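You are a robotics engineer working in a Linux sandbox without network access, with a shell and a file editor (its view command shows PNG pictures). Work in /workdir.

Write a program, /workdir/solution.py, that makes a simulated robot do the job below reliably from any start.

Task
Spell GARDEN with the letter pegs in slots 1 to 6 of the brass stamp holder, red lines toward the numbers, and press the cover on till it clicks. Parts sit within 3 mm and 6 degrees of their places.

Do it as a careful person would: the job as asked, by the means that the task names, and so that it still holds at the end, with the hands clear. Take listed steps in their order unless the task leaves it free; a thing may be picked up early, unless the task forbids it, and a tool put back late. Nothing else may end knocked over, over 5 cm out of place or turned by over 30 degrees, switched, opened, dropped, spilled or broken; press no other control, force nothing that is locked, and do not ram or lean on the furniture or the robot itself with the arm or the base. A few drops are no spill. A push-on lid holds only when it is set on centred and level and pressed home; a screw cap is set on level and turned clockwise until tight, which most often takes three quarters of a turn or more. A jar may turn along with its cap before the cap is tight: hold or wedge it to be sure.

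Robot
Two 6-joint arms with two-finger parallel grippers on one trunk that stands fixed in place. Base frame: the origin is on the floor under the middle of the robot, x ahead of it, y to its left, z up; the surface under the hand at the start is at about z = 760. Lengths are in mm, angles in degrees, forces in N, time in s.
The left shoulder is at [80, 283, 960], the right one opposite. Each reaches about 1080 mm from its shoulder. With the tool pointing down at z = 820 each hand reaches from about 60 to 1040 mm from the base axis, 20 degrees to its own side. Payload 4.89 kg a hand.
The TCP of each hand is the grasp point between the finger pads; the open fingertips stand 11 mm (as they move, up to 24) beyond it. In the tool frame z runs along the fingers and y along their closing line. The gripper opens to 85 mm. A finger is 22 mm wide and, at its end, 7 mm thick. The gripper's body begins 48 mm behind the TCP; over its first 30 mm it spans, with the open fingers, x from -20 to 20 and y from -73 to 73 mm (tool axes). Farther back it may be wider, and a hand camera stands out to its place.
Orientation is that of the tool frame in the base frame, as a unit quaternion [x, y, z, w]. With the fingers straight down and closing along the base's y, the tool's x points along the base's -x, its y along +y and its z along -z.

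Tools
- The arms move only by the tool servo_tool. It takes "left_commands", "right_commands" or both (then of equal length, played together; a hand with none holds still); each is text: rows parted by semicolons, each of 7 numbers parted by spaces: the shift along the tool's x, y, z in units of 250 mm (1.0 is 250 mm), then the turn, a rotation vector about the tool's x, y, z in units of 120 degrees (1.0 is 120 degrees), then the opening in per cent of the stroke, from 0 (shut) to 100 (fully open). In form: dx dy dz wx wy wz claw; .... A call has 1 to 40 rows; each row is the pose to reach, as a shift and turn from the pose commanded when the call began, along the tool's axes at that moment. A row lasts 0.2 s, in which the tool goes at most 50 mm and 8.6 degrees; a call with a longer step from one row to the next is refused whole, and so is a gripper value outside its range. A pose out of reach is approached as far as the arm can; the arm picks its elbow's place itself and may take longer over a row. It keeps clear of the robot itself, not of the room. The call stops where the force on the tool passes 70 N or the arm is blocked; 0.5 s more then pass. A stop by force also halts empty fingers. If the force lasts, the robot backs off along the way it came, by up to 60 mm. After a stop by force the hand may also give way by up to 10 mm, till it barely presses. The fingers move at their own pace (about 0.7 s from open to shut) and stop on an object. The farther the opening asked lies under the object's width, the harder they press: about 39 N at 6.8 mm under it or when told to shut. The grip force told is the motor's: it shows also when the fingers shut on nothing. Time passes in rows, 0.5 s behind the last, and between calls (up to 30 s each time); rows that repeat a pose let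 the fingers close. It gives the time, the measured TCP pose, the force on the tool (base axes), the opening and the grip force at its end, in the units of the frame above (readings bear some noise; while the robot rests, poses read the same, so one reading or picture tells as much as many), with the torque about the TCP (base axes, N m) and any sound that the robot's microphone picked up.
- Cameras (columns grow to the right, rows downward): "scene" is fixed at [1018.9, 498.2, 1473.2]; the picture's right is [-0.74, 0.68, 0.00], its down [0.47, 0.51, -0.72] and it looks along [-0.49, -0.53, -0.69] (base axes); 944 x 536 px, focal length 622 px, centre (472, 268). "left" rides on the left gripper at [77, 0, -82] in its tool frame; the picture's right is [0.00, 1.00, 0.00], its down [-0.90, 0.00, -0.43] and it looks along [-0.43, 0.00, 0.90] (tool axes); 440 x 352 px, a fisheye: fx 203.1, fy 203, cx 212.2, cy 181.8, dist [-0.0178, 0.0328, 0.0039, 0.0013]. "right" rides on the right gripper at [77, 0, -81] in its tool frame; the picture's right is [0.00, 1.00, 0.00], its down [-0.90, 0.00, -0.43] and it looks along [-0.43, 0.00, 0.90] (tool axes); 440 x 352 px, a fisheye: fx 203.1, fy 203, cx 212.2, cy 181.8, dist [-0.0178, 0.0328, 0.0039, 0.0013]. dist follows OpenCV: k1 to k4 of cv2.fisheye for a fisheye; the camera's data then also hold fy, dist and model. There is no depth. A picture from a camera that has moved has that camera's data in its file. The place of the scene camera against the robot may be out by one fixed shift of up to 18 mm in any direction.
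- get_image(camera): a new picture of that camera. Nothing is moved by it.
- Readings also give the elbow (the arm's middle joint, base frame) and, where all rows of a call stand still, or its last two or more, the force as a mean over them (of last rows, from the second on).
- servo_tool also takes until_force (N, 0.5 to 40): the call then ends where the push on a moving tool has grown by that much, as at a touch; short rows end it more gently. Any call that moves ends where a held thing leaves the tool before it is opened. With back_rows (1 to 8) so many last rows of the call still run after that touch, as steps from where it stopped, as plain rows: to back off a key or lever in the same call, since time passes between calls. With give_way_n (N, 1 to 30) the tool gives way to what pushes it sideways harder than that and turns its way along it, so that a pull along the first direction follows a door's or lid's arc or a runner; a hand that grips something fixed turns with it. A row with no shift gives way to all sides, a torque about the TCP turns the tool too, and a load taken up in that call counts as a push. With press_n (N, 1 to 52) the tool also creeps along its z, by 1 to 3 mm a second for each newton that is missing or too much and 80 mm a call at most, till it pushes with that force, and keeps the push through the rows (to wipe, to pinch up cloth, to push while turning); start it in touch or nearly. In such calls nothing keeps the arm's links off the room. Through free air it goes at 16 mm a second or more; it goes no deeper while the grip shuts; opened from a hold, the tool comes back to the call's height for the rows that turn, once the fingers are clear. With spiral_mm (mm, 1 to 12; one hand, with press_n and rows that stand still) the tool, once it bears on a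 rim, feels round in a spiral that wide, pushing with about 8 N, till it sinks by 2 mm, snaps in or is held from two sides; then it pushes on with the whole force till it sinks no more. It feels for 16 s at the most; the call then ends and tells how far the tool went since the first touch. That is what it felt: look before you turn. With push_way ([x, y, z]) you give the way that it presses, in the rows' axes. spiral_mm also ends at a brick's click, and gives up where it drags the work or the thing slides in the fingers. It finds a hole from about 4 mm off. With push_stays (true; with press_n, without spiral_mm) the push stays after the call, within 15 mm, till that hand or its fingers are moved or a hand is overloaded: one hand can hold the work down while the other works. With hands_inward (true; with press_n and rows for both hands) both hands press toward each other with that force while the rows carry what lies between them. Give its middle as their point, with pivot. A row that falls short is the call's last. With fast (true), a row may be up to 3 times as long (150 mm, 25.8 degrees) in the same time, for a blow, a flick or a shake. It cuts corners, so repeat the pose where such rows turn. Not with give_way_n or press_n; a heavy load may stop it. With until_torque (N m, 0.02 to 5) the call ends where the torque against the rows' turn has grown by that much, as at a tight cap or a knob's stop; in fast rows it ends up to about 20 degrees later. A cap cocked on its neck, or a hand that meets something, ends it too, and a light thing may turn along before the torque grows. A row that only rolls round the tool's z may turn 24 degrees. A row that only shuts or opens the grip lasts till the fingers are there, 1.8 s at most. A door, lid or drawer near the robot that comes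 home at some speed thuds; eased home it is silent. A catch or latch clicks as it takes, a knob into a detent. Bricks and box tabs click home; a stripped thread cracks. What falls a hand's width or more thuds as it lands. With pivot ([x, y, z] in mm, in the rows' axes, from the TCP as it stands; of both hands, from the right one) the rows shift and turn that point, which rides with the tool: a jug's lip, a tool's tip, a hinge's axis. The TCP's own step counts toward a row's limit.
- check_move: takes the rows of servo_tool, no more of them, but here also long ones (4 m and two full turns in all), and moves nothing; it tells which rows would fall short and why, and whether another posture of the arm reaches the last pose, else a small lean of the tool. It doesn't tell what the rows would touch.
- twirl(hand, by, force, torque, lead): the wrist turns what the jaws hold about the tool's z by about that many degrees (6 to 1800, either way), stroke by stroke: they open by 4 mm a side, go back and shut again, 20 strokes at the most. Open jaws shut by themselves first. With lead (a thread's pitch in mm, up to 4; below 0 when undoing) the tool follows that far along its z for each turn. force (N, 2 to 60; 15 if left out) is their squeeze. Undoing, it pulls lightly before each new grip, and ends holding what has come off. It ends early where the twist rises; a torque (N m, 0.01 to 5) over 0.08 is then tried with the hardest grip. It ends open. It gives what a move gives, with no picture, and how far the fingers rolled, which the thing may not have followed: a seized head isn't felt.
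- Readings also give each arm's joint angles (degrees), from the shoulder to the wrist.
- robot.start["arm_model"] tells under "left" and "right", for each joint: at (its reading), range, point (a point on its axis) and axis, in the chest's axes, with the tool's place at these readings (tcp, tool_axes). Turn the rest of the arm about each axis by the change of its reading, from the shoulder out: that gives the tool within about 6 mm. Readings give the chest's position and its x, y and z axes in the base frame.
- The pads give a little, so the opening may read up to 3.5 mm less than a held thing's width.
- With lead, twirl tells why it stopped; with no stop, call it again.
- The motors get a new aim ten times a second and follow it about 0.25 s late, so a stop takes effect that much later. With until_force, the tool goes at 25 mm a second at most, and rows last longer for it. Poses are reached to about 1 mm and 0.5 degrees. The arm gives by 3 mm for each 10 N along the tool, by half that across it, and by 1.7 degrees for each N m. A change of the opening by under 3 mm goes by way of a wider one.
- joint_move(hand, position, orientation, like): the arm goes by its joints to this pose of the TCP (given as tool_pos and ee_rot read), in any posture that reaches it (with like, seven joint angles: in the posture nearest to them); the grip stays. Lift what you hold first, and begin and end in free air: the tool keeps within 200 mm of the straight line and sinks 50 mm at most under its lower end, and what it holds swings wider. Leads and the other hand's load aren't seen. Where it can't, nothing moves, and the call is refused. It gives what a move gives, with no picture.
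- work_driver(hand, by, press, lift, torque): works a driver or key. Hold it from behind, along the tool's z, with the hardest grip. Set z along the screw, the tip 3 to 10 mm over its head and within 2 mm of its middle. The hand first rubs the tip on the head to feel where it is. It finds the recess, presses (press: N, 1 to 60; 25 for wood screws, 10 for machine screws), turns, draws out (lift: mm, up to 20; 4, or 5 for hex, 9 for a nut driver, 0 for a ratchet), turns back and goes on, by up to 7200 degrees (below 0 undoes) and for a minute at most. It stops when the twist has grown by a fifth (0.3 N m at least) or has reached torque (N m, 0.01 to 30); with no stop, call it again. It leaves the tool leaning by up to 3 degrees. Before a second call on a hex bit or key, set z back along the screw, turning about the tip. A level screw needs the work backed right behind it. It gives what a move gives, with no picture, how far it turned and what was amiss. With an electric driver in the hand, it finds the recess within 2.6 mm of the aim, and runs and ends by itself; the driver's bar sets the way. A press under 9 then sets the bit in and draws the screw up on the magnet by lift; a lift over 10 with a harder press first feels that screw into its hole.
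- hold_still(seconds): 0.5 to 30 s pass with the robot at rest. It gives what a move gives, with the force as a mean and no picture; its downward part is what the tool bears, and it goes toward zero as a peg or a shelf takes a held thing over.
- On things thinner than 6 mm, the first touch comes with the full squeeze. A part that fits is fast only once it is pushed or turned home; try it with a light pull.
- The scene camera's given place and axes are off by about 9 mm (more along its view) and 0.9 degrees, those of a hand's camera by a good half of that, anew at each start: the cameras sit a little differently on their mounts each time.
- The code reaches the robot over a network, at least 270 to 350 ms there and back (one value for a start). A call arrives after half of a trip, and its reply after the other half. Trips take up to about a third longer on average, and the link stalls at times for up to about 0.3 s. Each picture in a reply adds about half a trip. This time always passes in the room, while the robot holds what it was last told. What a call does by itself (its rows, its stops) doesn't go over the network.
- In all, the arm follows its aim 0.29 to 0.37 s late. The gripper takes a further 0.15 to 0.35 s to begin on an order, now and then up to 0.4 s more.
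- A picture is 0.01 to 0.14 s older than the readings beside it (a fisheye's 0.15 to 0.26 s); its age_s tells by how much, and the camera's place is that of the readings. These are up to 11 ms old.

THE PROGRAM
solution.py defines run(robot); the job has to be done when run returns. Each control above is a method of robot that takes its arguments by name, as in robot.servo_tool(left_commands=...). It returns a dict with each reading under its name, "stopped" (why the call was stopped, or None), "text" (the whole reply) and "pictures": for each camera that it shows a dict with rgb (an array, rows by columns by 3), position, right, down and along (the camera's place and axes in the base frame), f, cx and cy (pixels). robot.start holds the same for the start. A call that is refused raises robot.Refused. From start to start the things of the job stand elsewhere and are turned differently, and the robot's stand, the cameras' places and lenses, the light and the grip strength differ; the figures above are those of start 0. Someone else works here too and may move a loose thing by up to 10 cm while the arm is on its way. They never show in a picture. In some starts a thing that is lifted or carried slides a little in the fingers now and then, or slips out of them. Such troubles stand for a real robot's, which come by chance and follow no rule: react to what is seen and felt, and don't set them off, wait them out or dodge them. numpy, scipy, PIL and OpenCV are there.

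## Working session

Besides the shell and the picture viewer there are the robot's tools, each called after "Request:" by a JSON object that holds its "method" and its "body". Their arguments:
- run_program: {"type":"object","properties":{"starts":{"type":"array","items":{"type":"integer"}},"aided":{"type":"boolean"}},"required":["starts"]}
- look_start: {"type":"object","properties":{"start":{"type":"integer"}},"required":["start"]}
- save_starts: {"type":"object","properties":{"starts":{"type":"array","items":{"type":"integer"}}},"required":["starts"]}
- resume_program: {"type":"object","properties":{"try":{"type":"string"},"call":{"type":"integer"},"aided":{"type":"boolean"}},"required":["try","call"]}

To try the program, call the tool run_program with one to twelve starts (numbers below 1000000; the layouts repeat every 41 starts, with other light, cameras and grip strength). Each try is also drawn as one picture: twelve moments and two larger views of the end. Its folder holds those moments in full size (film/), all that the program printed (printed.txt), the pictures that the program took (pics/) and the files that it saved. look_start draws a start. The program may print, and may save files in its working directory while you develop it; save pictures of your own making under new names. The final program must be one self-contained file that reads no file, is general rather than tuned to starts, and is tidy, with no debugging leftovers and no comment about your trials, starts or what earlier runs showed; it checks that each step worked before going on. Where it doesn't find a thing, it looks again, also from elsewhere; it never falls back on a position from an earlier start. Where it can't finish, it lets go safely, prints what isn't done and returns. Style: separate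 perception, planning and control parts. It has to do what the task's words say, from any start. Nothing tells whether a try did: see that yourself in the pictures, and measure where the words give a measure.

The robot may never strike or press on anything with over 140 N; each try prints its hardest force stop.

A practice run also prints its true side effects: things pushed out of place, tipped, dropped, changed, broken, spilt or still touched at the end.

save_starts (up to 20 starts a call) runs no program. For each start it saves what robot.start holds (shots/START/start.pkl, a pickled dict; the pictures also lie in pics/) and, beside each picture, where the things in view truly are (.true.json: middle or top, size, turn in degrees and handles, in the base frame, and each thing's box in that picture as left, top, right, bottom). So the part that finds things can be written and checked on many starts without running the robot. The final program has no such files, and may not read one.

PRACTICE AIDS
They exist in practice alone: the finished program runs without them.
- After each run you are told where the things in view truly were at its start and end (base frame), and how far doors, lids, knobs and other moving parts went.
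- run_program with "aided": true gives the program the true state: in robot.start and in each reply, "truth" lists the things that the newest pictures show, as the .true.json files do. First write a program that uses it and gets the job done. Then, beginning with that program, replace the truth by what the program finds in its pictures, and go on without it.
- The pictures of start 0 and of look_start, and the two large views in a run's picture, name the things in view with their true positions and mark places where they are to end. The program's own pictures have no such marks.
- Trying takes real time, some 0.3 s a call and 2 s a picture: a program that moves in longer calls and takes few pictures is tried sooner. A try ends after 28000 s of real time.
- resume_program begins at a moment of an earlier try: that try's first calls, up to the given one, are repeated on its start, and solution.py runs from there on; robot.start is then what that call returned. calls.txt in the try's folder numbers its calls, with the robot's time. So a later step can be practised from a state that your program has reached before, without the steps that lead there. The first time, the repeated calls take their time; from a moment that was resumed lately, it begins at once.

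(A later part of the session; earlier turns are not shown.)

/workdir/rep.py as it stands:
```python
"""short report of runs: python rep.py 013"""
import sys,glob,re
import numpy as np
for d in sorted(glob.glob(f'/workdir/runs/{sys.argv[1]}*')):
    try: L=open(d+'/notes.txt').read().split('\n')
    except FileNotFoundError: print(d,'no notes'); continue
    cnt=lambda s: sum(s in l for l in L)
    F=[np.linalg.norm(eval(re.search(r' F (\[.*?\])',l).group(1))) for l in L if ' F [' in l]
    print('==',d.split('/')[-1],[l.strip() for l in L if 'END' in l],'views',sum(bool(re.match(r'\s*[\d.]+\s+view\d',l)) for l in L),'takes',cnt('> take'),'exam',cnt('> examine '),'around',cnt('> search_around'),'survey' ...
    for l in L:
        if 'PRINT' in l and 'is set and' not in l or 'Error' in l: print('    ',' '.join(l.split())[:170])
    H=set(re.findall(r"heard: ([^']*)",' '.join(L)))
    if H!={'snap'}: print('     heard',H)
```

Request:
{"method": "run_program", "body": {"starts": [65,66,67,68,69,70,71,72,73,74,75,76], "aided": true}}

```text
start 65: the program ran to its end; ended at 500 s after 197 calls; force stops 0; side effects: none; picture: runs/023_start65/film.png
truly, at the start (base frame, mm): stamp holder middle [629.0, -36.0, 777.0], turned 127.0 degrees; letter g peg middle [611.0, 133.0, 786.0], turned -145.0 degrees; letter a peg middle [629.0, 329.0, 773.0], turned -162.0 degrees; letter r peg middle [516.0, -395.0, 778.0], turned 57.0 degrees; letter d peg middle [567.0, 267.0, 786.0], turned 173.0 degrees; letter e peg middle [681.0, 111.0, 786.0], turned 30.0 degrees; letter n peg middle [589.0, -327.0, 786.0], turned -39.0 degrees; clear cover middle [664.0, -401.0, 785.0], turned 3.0 degrees; letter b peg middle [552.0, -282.0, 786.0], turned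 91.0 degrees; second letter board middle [607.0, -284.0, 764.0], turned -92.0 degrees; letter t peg middle [632.0, 207.0, 786.0], turned -1.0 degrees; letter s peg middle [698.0, 179.0, 786.0], turned -180.0 degrees; first letter board middle [640.0, 175.0, 764.0], turned -85.0 degrees; square acrylic block middle [802.0, -222.0, 770.0], turned -77.0 degrees; long lettering stamp middle [802.0, -222.0, 764.0], turned 103.0 degrees
truly, at the end (base frame, mm): stamp holder middle [629.0, -37.0, 777.0], turned 127.0 degrees; letter g peg middle [659.0, -82.0, 779.0], turned 127.0 degrees; letter a peg middle [646.0, -64.0, 779.0], turned 127.0 degrees; letter r peg middle [633.0, -47.0, 779.0], turned 127.0 degrees; letter d peg middle [620.0, -29.0, 779.0], turned 128.0 degrees; letter e peg middle [607.0, -12.0, 779.0], turned 127.0 degrees; letter n peg middle [593.0, 6.0, 779.0], turned 127.0 degrees; clear cover middle [627.0, -38.0, 805.0], turned -53.0 degrees; letter b peg middle [552.0, -282.0, 786.0], turned 91.0 degrees; second letter board middle [607.0, -284.0, 764.0], turned -92.0 degrees; white tag middle [790.0, -660.0, 760.0], turned -96.0 degrees; letter t peg middle [632.0, 207.0, 786.0], turned -1.0 degrees; first letter board middle [640.0, 175.0, 764.0], turned -85.0 degrees; letter s peg middle [698.0, 179.0, 786.0], turned -180.0 degrees
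GARDEN is set and the cover has clicked on.

start 66: the program ran to its end; ended at 931 s after 368 calls; force stops 0; side effects: none; picture: runs/023_start66/film.png
truly, at the start (base frame, mm): stamp holder middle [623.0, 130.0, 777.0], turned -153.0 degrees; letter g peg middle [679.0, 419.0, 786.0], turned -65.0 degrees; letter a peg middle [582.0, 291.0, 786.0], turned 68.0 degrees; letter r peg middle [524.0, -274.0, 770.0], turned -95.0 degrees; letter d peg middle [488.0, 261.0, 770.0], turned 165.0 degrees; letter e peg middle [501.0, 328.0, 770.0], turned 33.0 degrees; letter n peg middle [592.0, -83.0, 786.0], turned -119.0 degrees; clear cover middle [680.0, -248.0, 789.0], turned 127.0 degrees; letter b peg middle [553.0, -142.0, 786.0], turned 89.0 degrees; second letter board middle [608.0, -145.0, 764.0], turned -94.0 degrees; letter t peg middle [638.0, 356.0, 786.0], turned -10.0 degrees; first letter board middle [641.0, 324.0, 764.0], turned -94.0 degrees; letter s peg middle [699.0, 318.0, 786.0], turned 171.0 degrees; square acrylic block middle [802.0, -71.0, 770.0], turned -77.0 degrees; long lettering stamp middle [802.0, -71.0, 764.0], turned 103.0 degrees
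truly, at the end (base frame, mm): stamp holder middle [623.0, 129.0, 777.0], turned -153.0 degrees; letter g peg middle [673.0, 151.0, 779.0], turned -153.0 degrees; letter a peg middle [654.0, 141.0, 779.0], turned -154.0 degrees; letter r peg middle [634.0, 131.0, 779.0], turned -153.0 degrees; letter d peg middle [615.0, 121.0, 779.0], turned -153.0 degrees; letter e peg middle [697.0, 207.0, 774.0], turned -84.0 degrees; letter n peg middle [575.0, 102.0, 779.0], turned -153.0 degrees; clear cover middle [680.0, -248.0, 789.0], turned 127.0 degrees; letter t peg middle [638.0, 356.0, 786.0], turned -10.0 degrees; first letter board middle [641.0, 324.0, 764.0], turned -94.0 degrees; letter s peg middle [699.0, 318.0, 786.0], turned 171.0 degrees; white tag middle [790.0, -510.0, 760.0], turned -96.0 degrees; letter b peg middle [553.0, -142.0, 786.0], turned 89.0 degrees
truly, parts that move: heat tool switch slides from 0 (shut) to 12 (open) mm: 0 at the start, 0 to 0 on the way, 0 at the end
set_letter: the left hand lost what it held
set_letter: a peg lies where no hand can take it
set_letter: a peg lies where no hand can take it
set_letter: a peg lies where no hand can take it
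set_letter: a peg lies where no hand can take it
set_letter: a peg lies where no hand can take it
set_letter: a peg lies where no hand can take it
set_letter: a peg lies where no hand can take it
set_letter: a peg lies where no hand can take it
set_letter: a peg lies where no hand can take it
set_letter: a peg lies where no hand can take it
set_letter: a peg lies where no hand can take it
set_letter: a peg lies where no hand can take it
set_letter: a peg lies where no hand can take it
set_letter: a peg lies where no hand can take it
Not done: E is not in slot 5; the cover is not on

start 67: the program ran to its end; ended at 398 s after 163 calls; force stops 0; side effects: none; picture: runs/023_start67/film.png
truly, at the start (base frame, mm): stamp holder middle [643.0, -87.0, 777.0], turned 169.0 degrees; letter g peg middle [557.0, 239.0, 786.0], turned -81.0 degrees; letter a peg middle [709.0, 282.0, 786.0], turned -61.0 degrees; letter r peg middle [608.0, -321.0, 786.0], turned -151.0 degrees; letter d peg middle [574.0, 158.0, 786.0], turned 16.0 degrees; letter e peg middle [505.0, 246.0, 778.0], turned 98.0 degrees; letter n peg middle [702.0, -332.0, 786.0], turned 13.0 degrees; clear cover middle [652.0, -296.0, 793.0], turned -87.0 degrees; letter b peg middle [553.0, -301.0, 786.0], turned 96.0 degrees; second letter board middle [608.0, -298.0, 764.0], turned -87.0 degrees; square acrylic block middle [802.0, -222.0, 770.0], turned -77.0 degrees; long lettering stamp middle [802.0, -222.0, 764.0], turned 103.0 degrees; letter t peg middle [625.0, 232.0, 786.0], turned -14.0 degrees; first letter board middle [626.0, 200.0, 764.0], turned -98.0 degrees; ink pad lid middle [864.0, -328.0, 766.0], turned -4.0 degrees; letter s peg middle [683.0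, 190.0, 786.0], turned 167.0 degrees
truly, at the end (base frame, mm): stamp holder middle [643.0, -87.0, 777.0], turned 169.0 degrees; letter g peg middle [696.0, -101.0, 779.0], turned 169.0 degrees; letter a peg middle [675.0, -96.0, 779.0], turned 168.0 degrees; letter r peg middle [653.0, -92.0, 779.0], turned 169.0 degrees; letter d peg middle [631.0, -88.0, 779.0], turned 169.0 degrees; letter e peg middle [610.0, -84.0, 779.0], turned 168.0 degrees; letter n peg middle [588.0, -80.0, 779.0], turned 169.0 degrees; clear cover middle [642.0, -90.0, 805.0], turned -11.0 degrees; letter b peg middle [553.0, -301.0, 786.0], turned 96.0 degrees; second letter board middle [608.0, -298.0, 764.0], turned -87.0 degrees; letter t peg middle [625.0, 232.0, 786.0], turned -14.0 degrees; white tag middle [790.0, -660.0, 760.0], turned -96.0 degrees; first letter board middle [626.0, 200.0, 764.0], turned -98.0 degrees; letter s peg middle [683.0, 190.0, 786.0], turned 167.0 degrees
GARDEN is set and the cover has clicked on.

start 68: the program ran to its end; ended at 526 s after 206 calls; force stops 0; side effects: none; picture: runs/023_start68/film.png
truly, at the start (base frame, mm): stamp holder middle [625.0, -12.0, 777.0], turned -146.0 degrees; letter g peg middle [652.0, 309.0, 786.0], turned -159.0 degrees; letter a peg middle [653.0, 206.0, 786.0], turned -21.0 degrees; letter r peg middle [567.0, -395.0, 770.0], turned -85.0 degrees; letter d peg middle [546.0, 185.0, 786.0], turned 31.0 degrees; letter e peg middle [525.0, 308.0, 786.0], turned -169.0 degrees; letter n peg middle [479.0, -146.0, 773.0], turned 83.0 degrees; clear cover middle [675.0, -240.0, 793.0], turned -90.0 degrees; letter t peg middle [606.0, 294.0, 786.0], turned -2.0 degrees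; letter s peg middle [671.0, 264.0, 786.0], turned 179.0 degrees; first letter board middle [613.0, 263.0, 764.0], turned -86.0 degrees; letter b peg middle [575.0, -240.0, 786.0], turned 93.0 degrees; second letter board middle [630.0, -240.0, 764.0], turned -90.0 degrees; square acrylic block middle [802.0, -171.0, 770.0], turned -77.0 degrees; long lettering stamp middle [802.0, -171.0, 764.0], turned 103.0 degrees
truly, at the end (base frame, mm): stamp holder middle [625.0, -13.0, 777.0], turned -146.0 degrees; letter g peg middle [672.0, 15.0, 779.0], turned -146.0 degrees; letter a peg middle [653.0, 3.0, 779.0], turned -146.0 degrees; letter r peg middle [635.0, -9.0, 779.0], turned -146.0 degrees; letter d peg middle [617.0, -22.0, 779.0], turned -146.0 degrees; letter e peg middle [599.0, -33.0, 779.0], turned -146.0 degrees; letter n peg middle [580.0, -46.0, 779.0], turned -146.0 degrees; clear cover middle [626.0, -15.0, 805.0], turned -146.0 degrees; letter t peg middle [606.0, 294.0, 786.0], turned -2.0 degrees; letter b peg middle [575.0, -240.0, 786.0], turned 93.0 degrees; first letter board middle [613.0, 263.0, 764.0], turned -86.0 degrees; letter s peg middle [671.0, 264.0, 786.0], turned 179.0 degrees; white tag middle [790.0, -610.0, 760.0], turned -96.0 degrees; second letter board middle [630.0, -240.0, 764.0], turned -90.0 degrees
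truly, parts that move: heat tool switch slides from 0 (shut) to 12 (open) mm: 0 at the start, 0 to 0 on the way, 0 at the end; blocks drawer slides from 0 (shut) to 125 (open) mm: 0 at the start, 0 to 0 on the way, 0 at the end; inks drawer slides from 0 (shut) to 125 (open) mm: 0 at the start, 0 to 0 on the way, 0 at the end
GARDEN is set and the cover has clicked on.

start 69: the program ran to its end; ended at 443 s after 184 calls; force stops 0; side effects: none; picture: runs/023_start69/film.png
truly, at the start (base frame, mm): stamp holder middle [701.0, -42.0, 777.0], turned -143.0 degrees; letter g peg middle [583.0, 228.0, 786.0], turned 93.0 degrees; letter a peg middle [724.0, 66.0, 778.0], turned -72.0 degrees; letter r peg middle [672.0, -255.0, 786.0], turned -177.0 degrees; letter d peg middle [710.0, 258.0, 786.0], turned 10.0 degrees; letter e peg middle [593.0, 69.0, 770.0], turned -41.0 degrees; letter n peg middle [665.0, -402.0, 786.0], turned -124.0 degrees; clear cover middle [722.0, -307.0, 793.0], turned -92.0 degrees; letter b peg middle [622.0, -304.0, 786.0], turned 91.0 degrees; letter t peg middle [648.0, 233.0, 786.0], turned -3.0 degrees; first letter board middle [655.0, 202.0, 764.0], turned -87.0 degrees; second letter board middle [677.0, -305.0, 764.0], turned -92.0 degrees; letter s peg middle [713.0, 203.0, 786.0], turned 178.0 degrees; square acrylic block middle [852.0, -221.0, 770.0], turned -77.0 degrees; long lettering stamp middle [852.0, -221.0, 764.0], turned 103.0 degrees; ink pad lid middle [914.0, -328.0, 766.0], turned -4.0 degrees
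truly, at the end (base frame, mm): stamp holder middle [701.0, -42.0, 777.0], turned -143.0 degrees; letter g peg middle [746.0, -12.0, 779.0], turned -143.0 degrees; letter a peg middle [728.0, -25.0, 779.0], turned -143.0 degrees; letter r peg middle [711.0, -38.0, 779.0], turned -143.0 degrees; letter d peg middle [693.0, -51.0, 779.0], turned -143.0 degrees; letter e peg middle [676.0, -65.0, 779.0], turned -143.0 degrees; letter n peg middle [659.0, -78.0, 779.0], turned -143.0 degrees; clear cover middle [703.0, -42.0, 813.0], turned -144.0 degrees; letter b peg middle [622.0, -304.0, 786.0], turned 91.0 degrees; second letter board middle [677.0, -305.0, 764.0], turned -92.0 degrees; letter t peg middle [648.0, 233.0, 786.0], turned -3.0 degrees; first letter board middle [655.0, 202.0, 764.0], turned -87.0 degrees; letter s peg middle [713.0, 203.0, 786.0], turned 178.0 degrees
set_letter: the peg is not where it was
GARDEN is set and the cover has clicked on.

start 70: the program ran to its end; ended at 420 s after 171 calls; force stops 0; side effects: none; picture: runs/023_start70/film.png
truly, at the start (base frame, mm): stamp holder middle [668.0, 4.0, 777.0], turned -78.0 degrees; letter g peg middle [533.0, 228.0, 786.0], turned -126.0 degrees; letter a peg middle [539.0, 107.0, 778.0], turned -59.0 degrees; letter r peg middle [627.0, -191.0, 786.0], turned 24.0 degrees; letter d peg middle [596.0, 331.0, 786.0], turned 49.0 degrees; letter e peg middle [569.0, 295.0, 786.0], turned -150.0 degrees; letter n peg middle [528.0, -279.0, 786.0], turned 41.0 degrees; clear cover middle [698.0, -319.0, 789.0], turned 153.0 degrees; letter s peg middle [686.0, 263.0, 786.0], turned 170.0 degrees; letter t peg middle [627.0, 302.0, 786.0], turned -11.0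 degrees; letter b peg middle [559.0, -235.0, 786.0], turned 86.0 degrees; first letter board middle [629.0, 270.0, 764.0], turned -95.0 degrees; second letter board middle [614.0, -241.0, 764.0], turned -97.0 degrees; square acrylic block middle [802.0, -172.0, 770.0], turned -77.0 degrees; long lettering stamp middle [802.0, -172.0, 764.0], turned 103.0 degrees; ink pad lid middle [864.0, -278.0, 766.0], turned -4.0 degrees
truly, at the end (base frame, mm): stamp holder middle [667.0, 1.0, 777.0], turned -77.0 degrees; letter g peg middle [658.0, 56.0, 779.0], turned -77.0 degrees; letter a peg middle [663.0, 34.0, 779.0], turned -77.0 degrees; letter r peg middle [667.0, 13.0, 779.0], turned -77.0 degrees; letter d peg middle [672.0, -9.0, 779.0], turned -78.0 degrees; letter e peg middle [677.0, -30.0, 779.0], turned -77.0 degrees; letter n peg middle [681.0, -52.0, 779.0], turned -77.0 degrees; clear cover middle [670.0, 2.0, 805.0], turned 103.0 degrees; letter b peg middle [559.0, -235.0, 786.0], turned 86.0 degrees; first letter board middle [629.0, 270.0, 764.0], turned -95.0 degrees; white tag middle [790.0, -610.0, 760.0], turned -96.0 degrees; second letter board middle [614.0, -241.0, 764.0], turned -97.0 degrees; letter s peg middle [686.0, 263.0, 786.0], turned 170.0 degrees
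truly, parts that move: heat tool switch slides from 0 (shut) to 12 (open) mm: 0 at the start, 0 to 0 on the way, 0 at the end
GARDEN is set and the cover has clicked on.

start 71: the program ran to its end; ended at 520 s after 210 calls; force stops 0; side effects: none; picture: runs/023_start71/film.png
truly, at the start (base frame, mm): stamp holder middle [706.0, 104.0, 777.0], turned -163.0 degrees; letter g peg middle [606.0, 316.0, 786.0], turned -49.0 degrees; letter a peg middle [704.0, 447.0, 773.0], turned -160.0 degrees; letter r peg middle [627.0, -92.0, 786.0], turned 91.0 degrees; letter d peg middle [586.0, 426.0, 773.0], turned 166.0 degrees; letter e peg middle [621.0, 210.0, 786.0], turned 104.0 degrees; letter n peg middle [644.0, -251.0, 786.0], turned 125.0 degrees; clear cover middle [698.0, -181.0, 793.0], turned -91.0 degrees; letter b peg middle [598.0, -179.0, 786.0], turned 92.0 degrees; second letter board middle [653.0, -180.0, 764.0], turned -91.0 degrees; letter t peg middle [671.0, 325.0, 786.0], turned 5.0 degrees; first letter board middle [682.0, 294.0, 764.0], turned -79.0 degrees; letter s peg middle [740.0, 303.0, 786.0], turned -174.0 degrees; square acrylic block middle [852.0, -72.0, 770.0], turned -77.0 degrees; long lettering stamp middle [852.0, -72.0, 764.0], turned 103.0 degrees
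truly, at the end (base frame, mm): stamp holder middle [657.0, 121.0, 777.0], turned -164.0 degrees; letter g peg middle [710.0, 132.0, 779.0], turned -164.0 degrees; letter a peg middle [690.0, 127.0, 779.0], turned -165.0 degrees; letter r peg middle [668.0, 121.0, 779.0], turned -164.0 degrees; letter d peg middle [647.0, 114.0, 779.0], turned -164.0 degrees; letter e peg middle [626.0, 109.0, 779.0], turned -164.0 degrees; letter n peg middle [604.0, 103.0, 779.0], turned -165.0 degrees; clear cover middle [658.0, 118.0, 805.0], turned -164.0 degrees; letter t peg middle [671.0, 325.0, 786.0], turned 5.0 degrees; first letter board middle [682.0, 294.0, 764.0], turned -79.0 degrees; letter s peg middle [740.0, 303.0, 786.0], turned -174.0 degrees; white tag middle [840.0, -510.0, 760.0], turned -96.0 degrees; letter b peg middle [598.0, -179.0, 786.0], turned 92.0 degrees; second letter board middle [653.0, -180.0, 764.0], turned -91.0 degrees
GARDEN is set and the cover has clicked on.

start 72: the program ran to its end; ended at 528 s after 204 calls; force stops 0; side effects: none; picture: runs/023_start72/film.png
truly, at the start (base frame, mm): stamp holder middle [698.0, 103.0, 777.0], turned 173.0 degrees; letter g peg middle [659.0, 254.0, 786.0], turned -59.0 degrees; letter a peg middle [795.0, 451.0, 770.0], turned 11.0 degrees; letter r peg middle [743.0, -208.0, 786.0], turned -18.0 degrees; letter d peg middle [624.0, 365.0, 786.0], turned -166.0 degrees; letter e peg middle [671.0, 423.0, 786.0], turned -6.0 degrees; letter n peg middle [700.0, -191.0, 786.0], turned -15.0 degrees; clear cover middle [614.0, -39.0, 789.0], turned 163.0 degrees; letter t peg middle [674.0, 356.0, 786.0], turned 3.0 degrees; letter b peg middle [610.0, -109.0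, 786.0], turned 87.0 degrees; first letter board middle [683.0, 325.0, 764.0], turned -81.0 degrees; letter s peg middle [741.0, 332.0, 786.0], turned -176.0 degrees; second letter board middle [664.0, -115.0, 764.0], turned -96.0 degrees; square acrylic block middle [852.0, -72.0, 770.0], turned -77.0 degrees; long lettering stamp middle [852.0, -72.0, 764.0], turned 103.0 degrees
truly, at the end (base frame, mm): stamp holder middle [698.0, 103.0, 777.0], turned 173.0 degrees; letter g peg middle [753.0, 93.0, 779.0], turned 173.0 degrees; letter a peg middle [731.0, 96.0, 779.0], turned 172.0 degrees; letter r peg middle [709.0, 98.0, 779.0], turned 173.0 degrees; letter d peg middle [687.0, 101.0, 779.0], turned 173.0 degrees; letter e peg middle [665.0, 104.0, 779.0], turned 173.0 degrees; letter n peg middle [643.0, 107.0, 779.0], turned 173.0 degrees; clear cover middle [698.0, 100.0, 805.0], turned 172.0 degrees; letter t peg middle [674.0, 356.0, 786.0], turned 3.0 degrees; first letter board middle [683.0, 325.0, 764.0], turned -81.0 degrees; letter s peg middle [741.0, 332.0, 786.0], turned -176.0 degrees; white tag middle [840.0, -510.0, 760.0], turned -96.0 degrees
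truly, parts that move: heat tool switch slides from 0 (shut) to 12 (open) mm: 0 at the start, 0 to 0 on the way, 0 at the end
set_letter: the peg is not where it was
GARDEN is set and the cover has clicked on.

start 73: the program ran to its end; ended at 445 s after 177 calls; force stops 0; side effects: none; picture: runs/023_start73/film.png
truly, at the start (base frame, mm): stamp holder middle [694.0, 20.0, 777.0], turned -63.0 degrees; letter g peg middle [600.0, 414.0, 773.0], turned 2.0 degrees; letter a peg middle [597.0, 216.0, 786.0], turned 86.0 degrees; letter r peg middle [699.0, -145.0, 786.0], turned -72.0 degrees; letter d peg middle [764.0, 155.0, 778.0], turned 61.0 degrees; letter e peg middle [794.0, 307.0, 778.0], turned -73.0 degrees; letter n peg middle [657.0, -300.0, 786.0], turned 105.0 degrees; clear cover middle [710.0, -263.0, 789.0], turned -93.0 degrees; letter t peg middle [675.0, 311.0, 786.0], turned -1.0 degrees; first letter board middle [683.0, 280.0, 764.0], turned -85.0 degrees; letter b peg middle [611.0, -211.0, 786.0], turned 87.0 degrees; letter s peg middle [741.0, 283.0, 786.0], turned -180.0 degrees; second letter board middle [665.0, -216.0, 764.0], turned -96.0 degrees
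truly, at the end (base frame, mm): stamp holder middle [694.0, 20.0, 777.0], turned -63.0 degrees; letter g peg middle [672.0, 71.0, 779.0], turned -63.0 degrees; letter a peg middle [682.0, 51.0, 779.0], turned -64.0 degrees; letter r peg middle [692.0, 31.0, 779.0], turned -63.0 degrees; letter d peg middle [702.0, 12.0, 779.0], turned -63.0 degrees; letter e peg middle [712.0, -8.0, 779.0], turned -63.0 degrees; letter n peg middle [722.0, -28.0, 779.0], turned -64.0 degrees; clear cover middle [697.0, 22.0, 805.0], turned -63.0 degrees; letter t peg middle [675.0, 311.0, 786.0], turned -1.0 degrees; first letter board middle [683.0, 280.0, 764.0], turned -85.0 degrees; letter b peg middle [611.0, -211.0, 786.0], turned 87.0 degrees; letter s peg middle [741.0, 283.0, 786.0], turned -180.0 degrees; white tag middle [840.0, -560.0, 760.0], turned -96.0 degrees; second letter board middle [665.0, -216.0, 764.0], turned -96.0 degrees
truly, parts that move: heat tool switch slides from 0 (shut) to 12 (open) mm: 0 at the start, 0 to 0 on the way, 0 at the end
GARDEN is set and the cover has clicked on.

start 74: the program ran to its end; ended at 593 s after 239 calls; force stops 0; side effects: none; picture: runs/023_start74/film.png
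truly, at the start (base frame, mm): stamp holder middle [652.0, 79.0, 777.0], turned -33.0 degrees; letter g peg middle [554.0, 249.0, 786.0], turned -10.0 degrees; letter a peg middle [530.0, 346.0, 786.0], turned -177.0 degrees; letter r peg middle [625.0, -301.0, 770.0], turned -102.0 degrees; letter d peg middle [646.0, 403.0, 786.0], turned -1.0 degrees; letter e peg middle [750.0, 361.0, 771.0], turned 180.0 degrees; letter n peg middle [624.0, -50.0, 786.0], turned 172.0 degrees; clear cover middle [570.0, -195.0, 789.0], turned 174.0 degrees; letter b peg middle [575.0, -140.0, 786.0], turned 93.0 degrees; letter t peg middle [614.0, 354.0, 786.0], turned -13.0 degrees; second letter board middle [630.0, -140.0, 764.0], turned -90.0 degrees; letter s peg middle [672.0, 312.0, 786.0], turned 168.0 degrees; first letter board middle [615.0, 321.0, 764.0], turned -97.0 degrees; square acrylic block middle [802.0, -72.0, 770.0], turned -77.0 degrees; long lettering stamp middle [802.0, -72.0, 764.0], turned 103.0 degrees
truly, at the end (base frame, mm): stamp holder middle [653.0, 79.0, 777.0], turned -33.0 degrees; letter g peg middle [609.0, 112.0, 779.0], turned -34.0 degrees; letter a peg middle [628.0, 100.0, 779.0], turned -33.0 degrees; letter r peg middle [646.0, 88.0, 779.0], turned -34.0 degrees; letter d peg middle [664.0, 76.0, 779.0], turned -34.0 degrees; letter e peg middle [683.0, 64.0, 779.0], turned -33.0 degrees; letter n peg middle [701.0, 52.0, 779.0], turned -33.0 degrees; clear cover middle [654.0, 85.0, 813.0], turned 148.0 degrees; letter t peg middle [614.0, 354.0, 786.0], turned -13.0 degrees; first letter board middle [615.0, 321.0, 764.0], turned -97.0 degrees; letter s peg middle [672.0, 312.0, 786.0], turned 168.0 degrees; white tag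 middle [790.0, -510.0, 760.0], turned -96.0 degrees; letter b peg middle [575.0, -140.0, 786.0], turned 93.0 degrees
truly, parts that move: heat tool switch slides from 0 (shut) to 12 (open) mm: 0 at the start, 0 to 0 on the way, 0 at the end
set_letter: the left hand lost what it held
GARDEN is set and the cover has clicked on.

start 75: the program ran to its end; ended at 400 s after 161 calls; force stops 0; side effects: none; picture: runs/023_start75/film.png
truly, at the start (base frame, mm): stamp holder middle [675.0, 147.0, 777.0], turned -83.0 degrees; letter g peg middle [578.0, 276.0, 786.0], turned 108.0 degrees; letter a peg middle [589.0, 343.0, 786.0], turned 131.0 degrees; letter r peg middle [575.0, 6.0, 786.0], turned -97.0 degrees; letter d peg middle [729.0, 457.0, 786.0], turned -160.0 degrees; letter e peg middle [656.0, 287.0, 786.0], turned -179.0 degrees; letter n peg middle [728.0, -118.0, 786.0], turned 146.0 degrees; clear cover middle [568.0, -203.0, 789.0], turned 123.0 degrees; letter b peg middle [575.0, -90.0, 786.0], turned 93.0 degrees; letter t peg middle [626.0, 402.0, 786.0], turned -10.0 degrees; second letter board middle [630.0, -90.0, 764.0], turned -90.0 degrees; letter s peg middle [687.0, 364.0, 786.0], turned 171.0 degrees; first letter board middle [629.0, 370.0, 764.0], turned -94.0 degrees; square acrylic block middle [802.0, -22.0, 770.0], turned -77.0 degrees; long lettering stamp middle [802.0, -22.0, 764.0], turned 103.0 degrees; ink pad lid middle [864.0, -128.0, 766.0], turned -4.0 degrees
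truly, at the end (base frame, mm): stamp holder middle [675.0, 147.0, 777.0], turned -83.0 degrees; letter g peg middle [672.0, 202.0, 779.0], turned -83.0 degrees; letter a peg middle [674.0, 180.0, 779.0], turned -83.0 degrees; letter r peg middle [677.0, 158.0, 779.0], turned -83.0 degrees; letter d peg middle [680.0, 136.0, 779.0], turned -83.0 degrees; letter e peg middle [682.0, 114.0, 779.0], turned -83.0 degrees; letter n peg middle [684.0, 93.0, 779.0], turned -84.0 degrees; clear cover middle [678.0, 148.0, 805.0], turned 97.0 degrees; letter t peg middle [626.0, 402.0, 786.0], turned -10.0 degrees; first letter board middle [629.0, 370.0, 764.0], turned -94.0 degrees; letter s peg middle [687.0, 364.0, 786.0], turned 171.0 degrees; white tag middle [790.0, -460.0, 760.0], turned -96.0 degrees; heat tool switch middle [910.0, -471.0, 820.0], slid to 0.0 (shut 0.0, open 12.0)
truly, parts that move: heat tool switch slides from 0 (shut) to 12 (open) mm: 0 at the start, 0 to 0 on the way, 0 at the end
GARDEN is set and the cover has clicked on.

start 76: the program ran to its end; ended at 375 s after 159 calls; force stops 0; side effects: none; picture: runs/023_start76/film.png
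truly, at the start (base frame, mm): stamp holder middle [625.0, 6.0, 777.0], turned -172.0 degrees; letter g peg middle [519.0, 232.0, 786.0], turned 124.0 degrees; letter a peg middle [529.0, 349.0, 786.0], turned -5.0 degrees; letter r peg middle [607.0, -122.0, 786.0], turned -166.0 degrees; letter d peg middle [703.0, 217.0, 786.0], turned -178.0 degrees; letter e peg middle [568.0, 300.0, 786.0], turned 57.0 degrees; letter n peg middle [533.0, -246.0, 786.0], turned 66.0 degrees; clear cover middle [682.0, -146.0, 789.0], turned 104.0 degrees; letter b peg middle [572.0, -194.0, 786.0], turned 92.0 degrees; second letter board middle [627.0, -195.0, 764.0], turned -91.0 degrees; letter t peg middle [622.0, 349.0, 786.0], turned -14.0 degrees; letter s peg middle [680.0, 307.0, 786.0], turned 167.0 degrees; first letter board middle [623.0, 317.0, 764.0], turned -98.0 degrees; square acrylic block middle [802.0, -122.0, 770.0], turned -77.0 degrees; long lettering stamp middle [802.0, -122.0, 764.0], turned 103.0 degrees; ink pad lid middle [864.0, -228.0, 766.0], turned -4.0 degrees
truly, at the end (base frame, mm): stamp holder middle [625.0, 6.0, 777.0], turned -172.0 degrees; letter g peg middle [680.0, 11.0, 779.0], turned -171.0 degrees; letter a peg middle [658.0, 7.0, 779.0], turned -172.0 degrees; letter r peg middle [636.0, 4.0, 779.0], turned -172.0 degrees; letter d peg middle [614.0, 1.0, 779.0], turned -172.0 degrees; letter e peg middle [593.0, -2.0, 779.0], turned -173.0 degrees; letter n peg middle [571.0, -5.0, 779.0], turned -173.0 degrees; clear cover middle [625.0, 3.0, 805.0], turned -172.0 degrees; letter t peg middle [622.0, 349.0, 786.0], turned -14.0 degrees; first letter board middle [623.0, 317.0, 764.0], turned -98.0 degrees; letter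 s peg middle [680.0, 307.0, 786.0], turned 167.0 degrees; white tag middle [790.0, -560.0, 760.0], turned -96.0 degrees; letter b peg middle [572.0, -194.0, 786.0], turned 92.0 degrees; second letter board middle [627.0, -195.0, 764.0], turned -91.0 degrees; heat tool switch middle [910.0, -571.0, 820.0], slid to 0.0 (shut 0.0, open 12.0)
truly, parts that move: heat tool switch slides from 0 (shut) to 12 (open) mm: 0 at the start, 0 to 0 on the way, 0 at the end
GARDEN is set and the cover has clicked on.
```

```bash
cd /workdir; python rep.py 023 | cut -c1-200 | uniq -f2; for s in 69 74; do grep -n -A32 "> pick_cover" runs/023_start$s/notes.txt | cut -c1-240; done
```

```text
== 023_start65 ['499.9  END real 535 cpu 47'] views 69 takes 8 exam 4 around 0 survey 0 spiral 1 maxF 7
== 023_start66 ['930.5  END real 972 cpu 147'] views 153 takes 8 exam 19 around 15 survey 0 spiral 0 maxF 7
     418.8 PRINT set_letter: the left hand lost what it held
     450.3 PRINT set_letter: a peg lies where no hand can take it
     930.5 PRINT Not done: E is not in slot 5; the cover is not on
     heard set()
== 023_start67 ['397.5  END real 461 cpu 40'] views 57 takes 7 exam 0 around 0 survey 0 spiral 1 maxF 7
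== 023_start68 ['526.2  END real 554 cpu 43'] views 70 takes 9 exam 4 around 0 survey 0 spiral 0 maxF 2
== 023_start69 ['443.0  END real 505 cpu 48'] views 64 takes 8 exam 1 around 1 survey 0 spiral 0 maxF 37
     135.6 PRINT set_letter: the peg is not where it was
     heard set()
== 023_start70 ['419.8  END real 486 cpu 41'] views 58 takes 8 exam 0 around 0 survey 0 spiral 2 maxF 6
== 023_start71 ['519.8  END real 553 cpu 44'] views 73 takes 9 exam 2 around 0 survey 0 spiral 0 maxF 5
== 023_start72 ['527.5  END real 641 cpu 46'] views 67 takes 9 exam 2 around 1 survey 0 spiral 1 maxF 3
     137.7 PRINT set_letter: the peg is not where it was
== 023_start73 ['444.4  END real 569 cpu 41'] views 61 takes 8 exam 1 around 0 survey 0 spiral 0 maxF 15
== 023_start74 ['592.7  END real 655 cpu 53'] views 81 takes 11 exam 6 around 1 survey 0 spiral 1 maxF 36
     169.1 PRINT set_letter: the left hand lost what it held
     heard set()
== 023_start75 ['399.4  END real 548 cpu 41'] views 57 takes 7 exam 0 around 0 survey 0 spiral 0 maxF 17
== 023_start76 ['374.6  END real 523 cpu 40'] views 57 takes 7 exam 0 around 0 survey 0 spiral 0 maxF 2
281: 396.5   > pick_cover [Pickup(right w24 open 36 cost 2.3 <[ 0.    0.   31.13] yaw 90.0 z[ 0.  0. -1.]>)]
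282- 407.6    view61 right persist/set_cover/pick_cover [ 721.2 -306.9  848.6]
283- 407.6    > take [right <[ 723.69 -306.6   823.31] yaw 178.5 z[ 0.  0. -1.]>]
284- 411.0       . right 10 {'until_force': 4} [ 723.9 -306.9  823.1] err [ 0.21 -0.3  -0.21] F [0.5, -1.0, -0.7] M [0.01, 0.03, 0.0] w 40.5 0.0 []
285- 412.8       . right 1 {} [ 724.  -307.9  823.4] err [ 0.2  -1.15  0.19] F [0.5, 0.3, 0.1] M [0.04, 0.02, 0.03] w 24.1 31.7 []
286- 412.8   < pick_cover right cpu 0.1
287- 412.8   > press_on [right <[ 0.  0. 24.] yaw 180.0 z[0. 0. 1.]>]
288- 412.8    > fit_in [right <[ 0.  0. 24.] yaw 180.0 z[0. 0. 1.]> 15.00]
289- 416.7         TRUE clear cover [702.0, -44.0, 860.0] yaw -143.0 tilt 1 [835.0, 886.0]
290- 416.7         TRUE clear cover [702.0, -44.0, 860.0] yaw -143.0 tilt 0 [835.0, 886.0]
291- 416.7     view62 right press_on/fit_in/sight_cover [703.6 -46.3 890.6]
292- 416.7     < find_held_cover <[702.17 -44.98 859.42] yaw 37.7 z[-0.   -0.01  1.  ]> cpu 0.2
293- 416.7     < track_holder <[702.58 -43.99 780.58] yaw -142.9 z[0. 0. 1.]> cpu 0.0
294- 420.2         TRUE clear cover [701.0, -43.0, 825.0] yaw -143.0 tilt 0 [800.0, 851.0]
295- 420.2       . right 10 {'until_force': 4} [702.8 -44.6 855.4] err [-1.22  0.42  0.63] F [0.2, 0.9, -0.9] M [0.0, 0.0, -0.01] w 24.1 31.3 []
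296- 420.2     view63 right press_on/fit_in/sight_cover [702.8 -44.6 855.4]
297- 420.2     < find_held_cover <[700.94 -43.7  824.42] yaw 37.3 z[-0.01 -0.01  1.  ]> cpu 0.2
298- 420.2     < track_holder <[702.54 -44.36 780.58] yaw -143.0 z[0. 0. 1.]> cpu 0.0
299- 423.9         TRUE clear cover [704.0, -43.0, 814.0] yaw -144.0 tilt 4 [783.0, 846.0]
300- 423.9       . right 12 {'until_force': 8} [706.3 -43.6 843.9] err [ 1.69  1.48 12.35] F [0.5, 0.6, -0.2] M [-0.01, 0.02, -0.02] w 24.1 31.7 ['stopped in row 11 (right hand): the force on the tool changed by as much as was asked; the co
301- 426.1      . right 12 {'until_force': 12} [705.9 -43.5 843.6] err [ 1.29  1.58 17.05] F [-0.5, 1.2, -0.7] M [0.04, -0.06, 0.02] w 24.1 31.4 ['stopped in row 7 (right hand): the force on the tool changed by as much as was asked; the com
302- 429.9        TRUE clear cover [703.0, -42.0, 813.0] yaw -144.0 tilt 5 [780.0, 846.0]
303- 429.9      . right 15 {'until_force': 25} [706.  -43.6 837.5] err [ 1.39  1.48 15.28] F [0.1, 0.8, 1.3] M [-0.06, 0.11, 0.01] w 24.1 32.0 ['stopped in row 15 (right hand): the force on the tool changed by as much as was asked; the comm
304- 433.6      . right 14 {'until_force': 40} [706.2 -43.6 837. ] err [ 1.59  1.48 19.78] F [-4.5, -0.2, 36.8] M [-0.22, 0.57, 0.01] w 24.5 31.7 []
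305- 435.6      . right 12 {'until_force': 5} [706.2 -43.6 837.2] err [  1.59   1.48 -17.35] F [1.3, 0.5, 1.4] M [-0.07, 0.08, 0.01] w 24.2 31.4 ['stopped in row 6 (right hand): the force on the tool changed by as much as was asked; the com
306- 437.2      . right 1 {} [706.  -43.5 836.1] err [-0.18  0.12 -1.1 ] F [0.9, -0.2, 1.0] M [-0.03, 0.04, 0.02] w 40.4 0.0 []
307- 438.7  > restore [S]
308- 438.7  > restore [T]
309- 438.7  > restore [B]
310- 443.0  PRINT GARDEN is set and the cover has clicked on.
311- 443.0  END real 505 cpu 48
341: 537.5   > pick_cover [Pickup(right w24 open 36 cost 2.0 <[ 0.    0.   31.13] yaw -90.0 z[ 0.  0. -1.]>)]
342- 554.2    view78 right persist/set_cover/pick_cover [ 568.1 -194.2  844.1]
343- 554.2    > take [right <[ 567.97 -195.57  818.01] yaw 84.0 z[ 0.06 -0.01 -1.  ]>]
344- 557.4       . right 9 {'until_force': 4} [ 567.4 -194.9  818.5] err [-0.57  0.67  0.49] F [0.2, -0.5, -0.1] M [0.0, 0.01, -0.02] w 40.4 0.2 []
345- 559.2       . right 1 {} [ 567.4 -194.9  818.6] err [-0.29  0.33  0.35] F [0.9, 0.5, 0.6] M [0.01, 0.03, 0.0] w 23.9 19.8 []
346- 559.2   < pick_cover right cpu 0.1
347- 559.2   > press_on [right <[ 0.  0. 24.] yaw 180.0 z[0. 0. 1.]>]
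348- 559.2    > fit_in [right <[ 0.  0. 24.] yaw 180.0 z[0. 0. 1.]> 15.00]
349- 563.1         TRUE clear cover [655.0, 80.0, 860.0] yaw 144.0 tilt 1 [835.0, 886.0]
350- 563.1     view79 right press_on/fit_in/sight_cover [655.5  80.5 891.1]
351- 563.1     < find_held_cover <[654.52  79.92 858.68] yaw 143.6 z[-0.  0.  1.]> cpu 0.2
352- 563.1     < track_holder <[654.4   81.82 779.68] yaw -32.9 z[0. 0. 1.]> cpu 0.0
353- 566.7         TRUE clear cover [655.0, 83.0, 823.0] yaw 148.0 tilt 0 [798.0, 849.0]
354- 566.7       . right 10 {'until_force': 4} [655.3  83.3 854.2] err [-0.11  0.85 -0.9 ] F [-0.1, 0.8, -0.2] M [-0.01, 0.02, -0.01] w 24.1 20.0 []
355- 566.7     view80 right press_on/fit_in/sight_cover [655.3  83.3 854.2]
356- 566.7     < find_held_cover <[654.31  82.18 821.71] yaw 146.9 z[-0. -0.  1.]> cpu 0.2
357- 566.7     < track_holder <[654.35  81.7  779.68] yaw -32.8 z[0. 0. 1.]> cpu 0.0
358- 569.7         TRUE clear cover [655.0, 83.0, 819.0] yaw 148.0 tilt 1 [793.0, 845.0]
359- 569.7       . right 11 {'until_force': 8} [655.   84.  849.8] err [-0.36  1.15 17.63] F [-0.7, 1.1, 0.0] M [-0.02, -0.04, 0.04] w 24.1 19.3 ['stopped in row 8 (right hand): the force on the tool changed by as much as was asked; the com
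360- 573.3         TRUE clear cover [654.0, 84.0, 814.0] yaw 148.0 tilt 4 [782.0, 846.0]
361- 573.3       . right 3 {'press_n': 10, 'spiral_mm': 4} [652.6  85.9 844.3] err [-2.76  3.05 -5.5 ] F [0.2, -0.5, 0.3] M [-0.02, -0.03, -0.01] w 24.1 19.6 ['the right tool went since the first touch: [-2.8, 1.9, -5.7]', 'stopped in row 3
362- 575.4        TRUE clear cover [654.0, 85.0, 814.0] yaw 148.0 tilt 5 [782.0, 846.0]
363- 575.4      . right 12 {'until_force': 12} [652.9  86.3 844.1] err [-2.46  3.45 16.93] F [0.9, 0.3, 1.3] M [-0.06, -0.17, 0.0] w 24.1 19.7 ['stopped in row 7 (right hand): the force on the tool changed by as much as was asked; the comma
364- 578.9      . right 15 {'until_force': 25} [653.1  86.2 839. ] err [-2.26  3.35 16.16] F [-3.1, 2.5, -1.4] M [-0.02, -0.1, 0.09] w 24.1 19.5 ['stopped in row 14 (right hand): the force on the tool changed by as much as was asked; the co
365- 582.9        TRUE clear cover [655.0, 85.0, 813.0] yaw 148.0 tilt 6 [780.0, 846.0]
366- 582.9      . right 15 {'until_force': 40} [653.9  86.4 837.8] err [-1.46  3.55 19.96] F [-13.0, 6.3, 33.2] M [-0.16, 0.03, 0.0] w 24.1 19.3 []
367- 584.7      . right 12 {'until_force': 5} [653.5  86.3 837.7] err [ -1.86   3.45 -17.47] F [-3.0, 0.5, -0.4] M [-0.06, -0.07, 0.05] w 24.1 19.8 ['stopped in row 5 (right hand): the force on the tool changed by as much as was asked; the 
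368- 586.2        TRUE clear cover [654.0, 85.0, 813.0] yaw 148.0 tilt 5 [780.0, 846.0]
369- 586.2      . right 1 {} [655.   86.3 837. ] err [ 1.11 -0.12 -0.69] F [0.1, -0.6, 0.3] M [-0.06, 0.0, 0.01] w 39.5 0.1 []
370- 587.8  > restore [B]
371- 587.8  > restore [S]
372- 587.8  > restore [T]
373- 592.7  PRINT GARDEN is set and the cover has clicked on.
```

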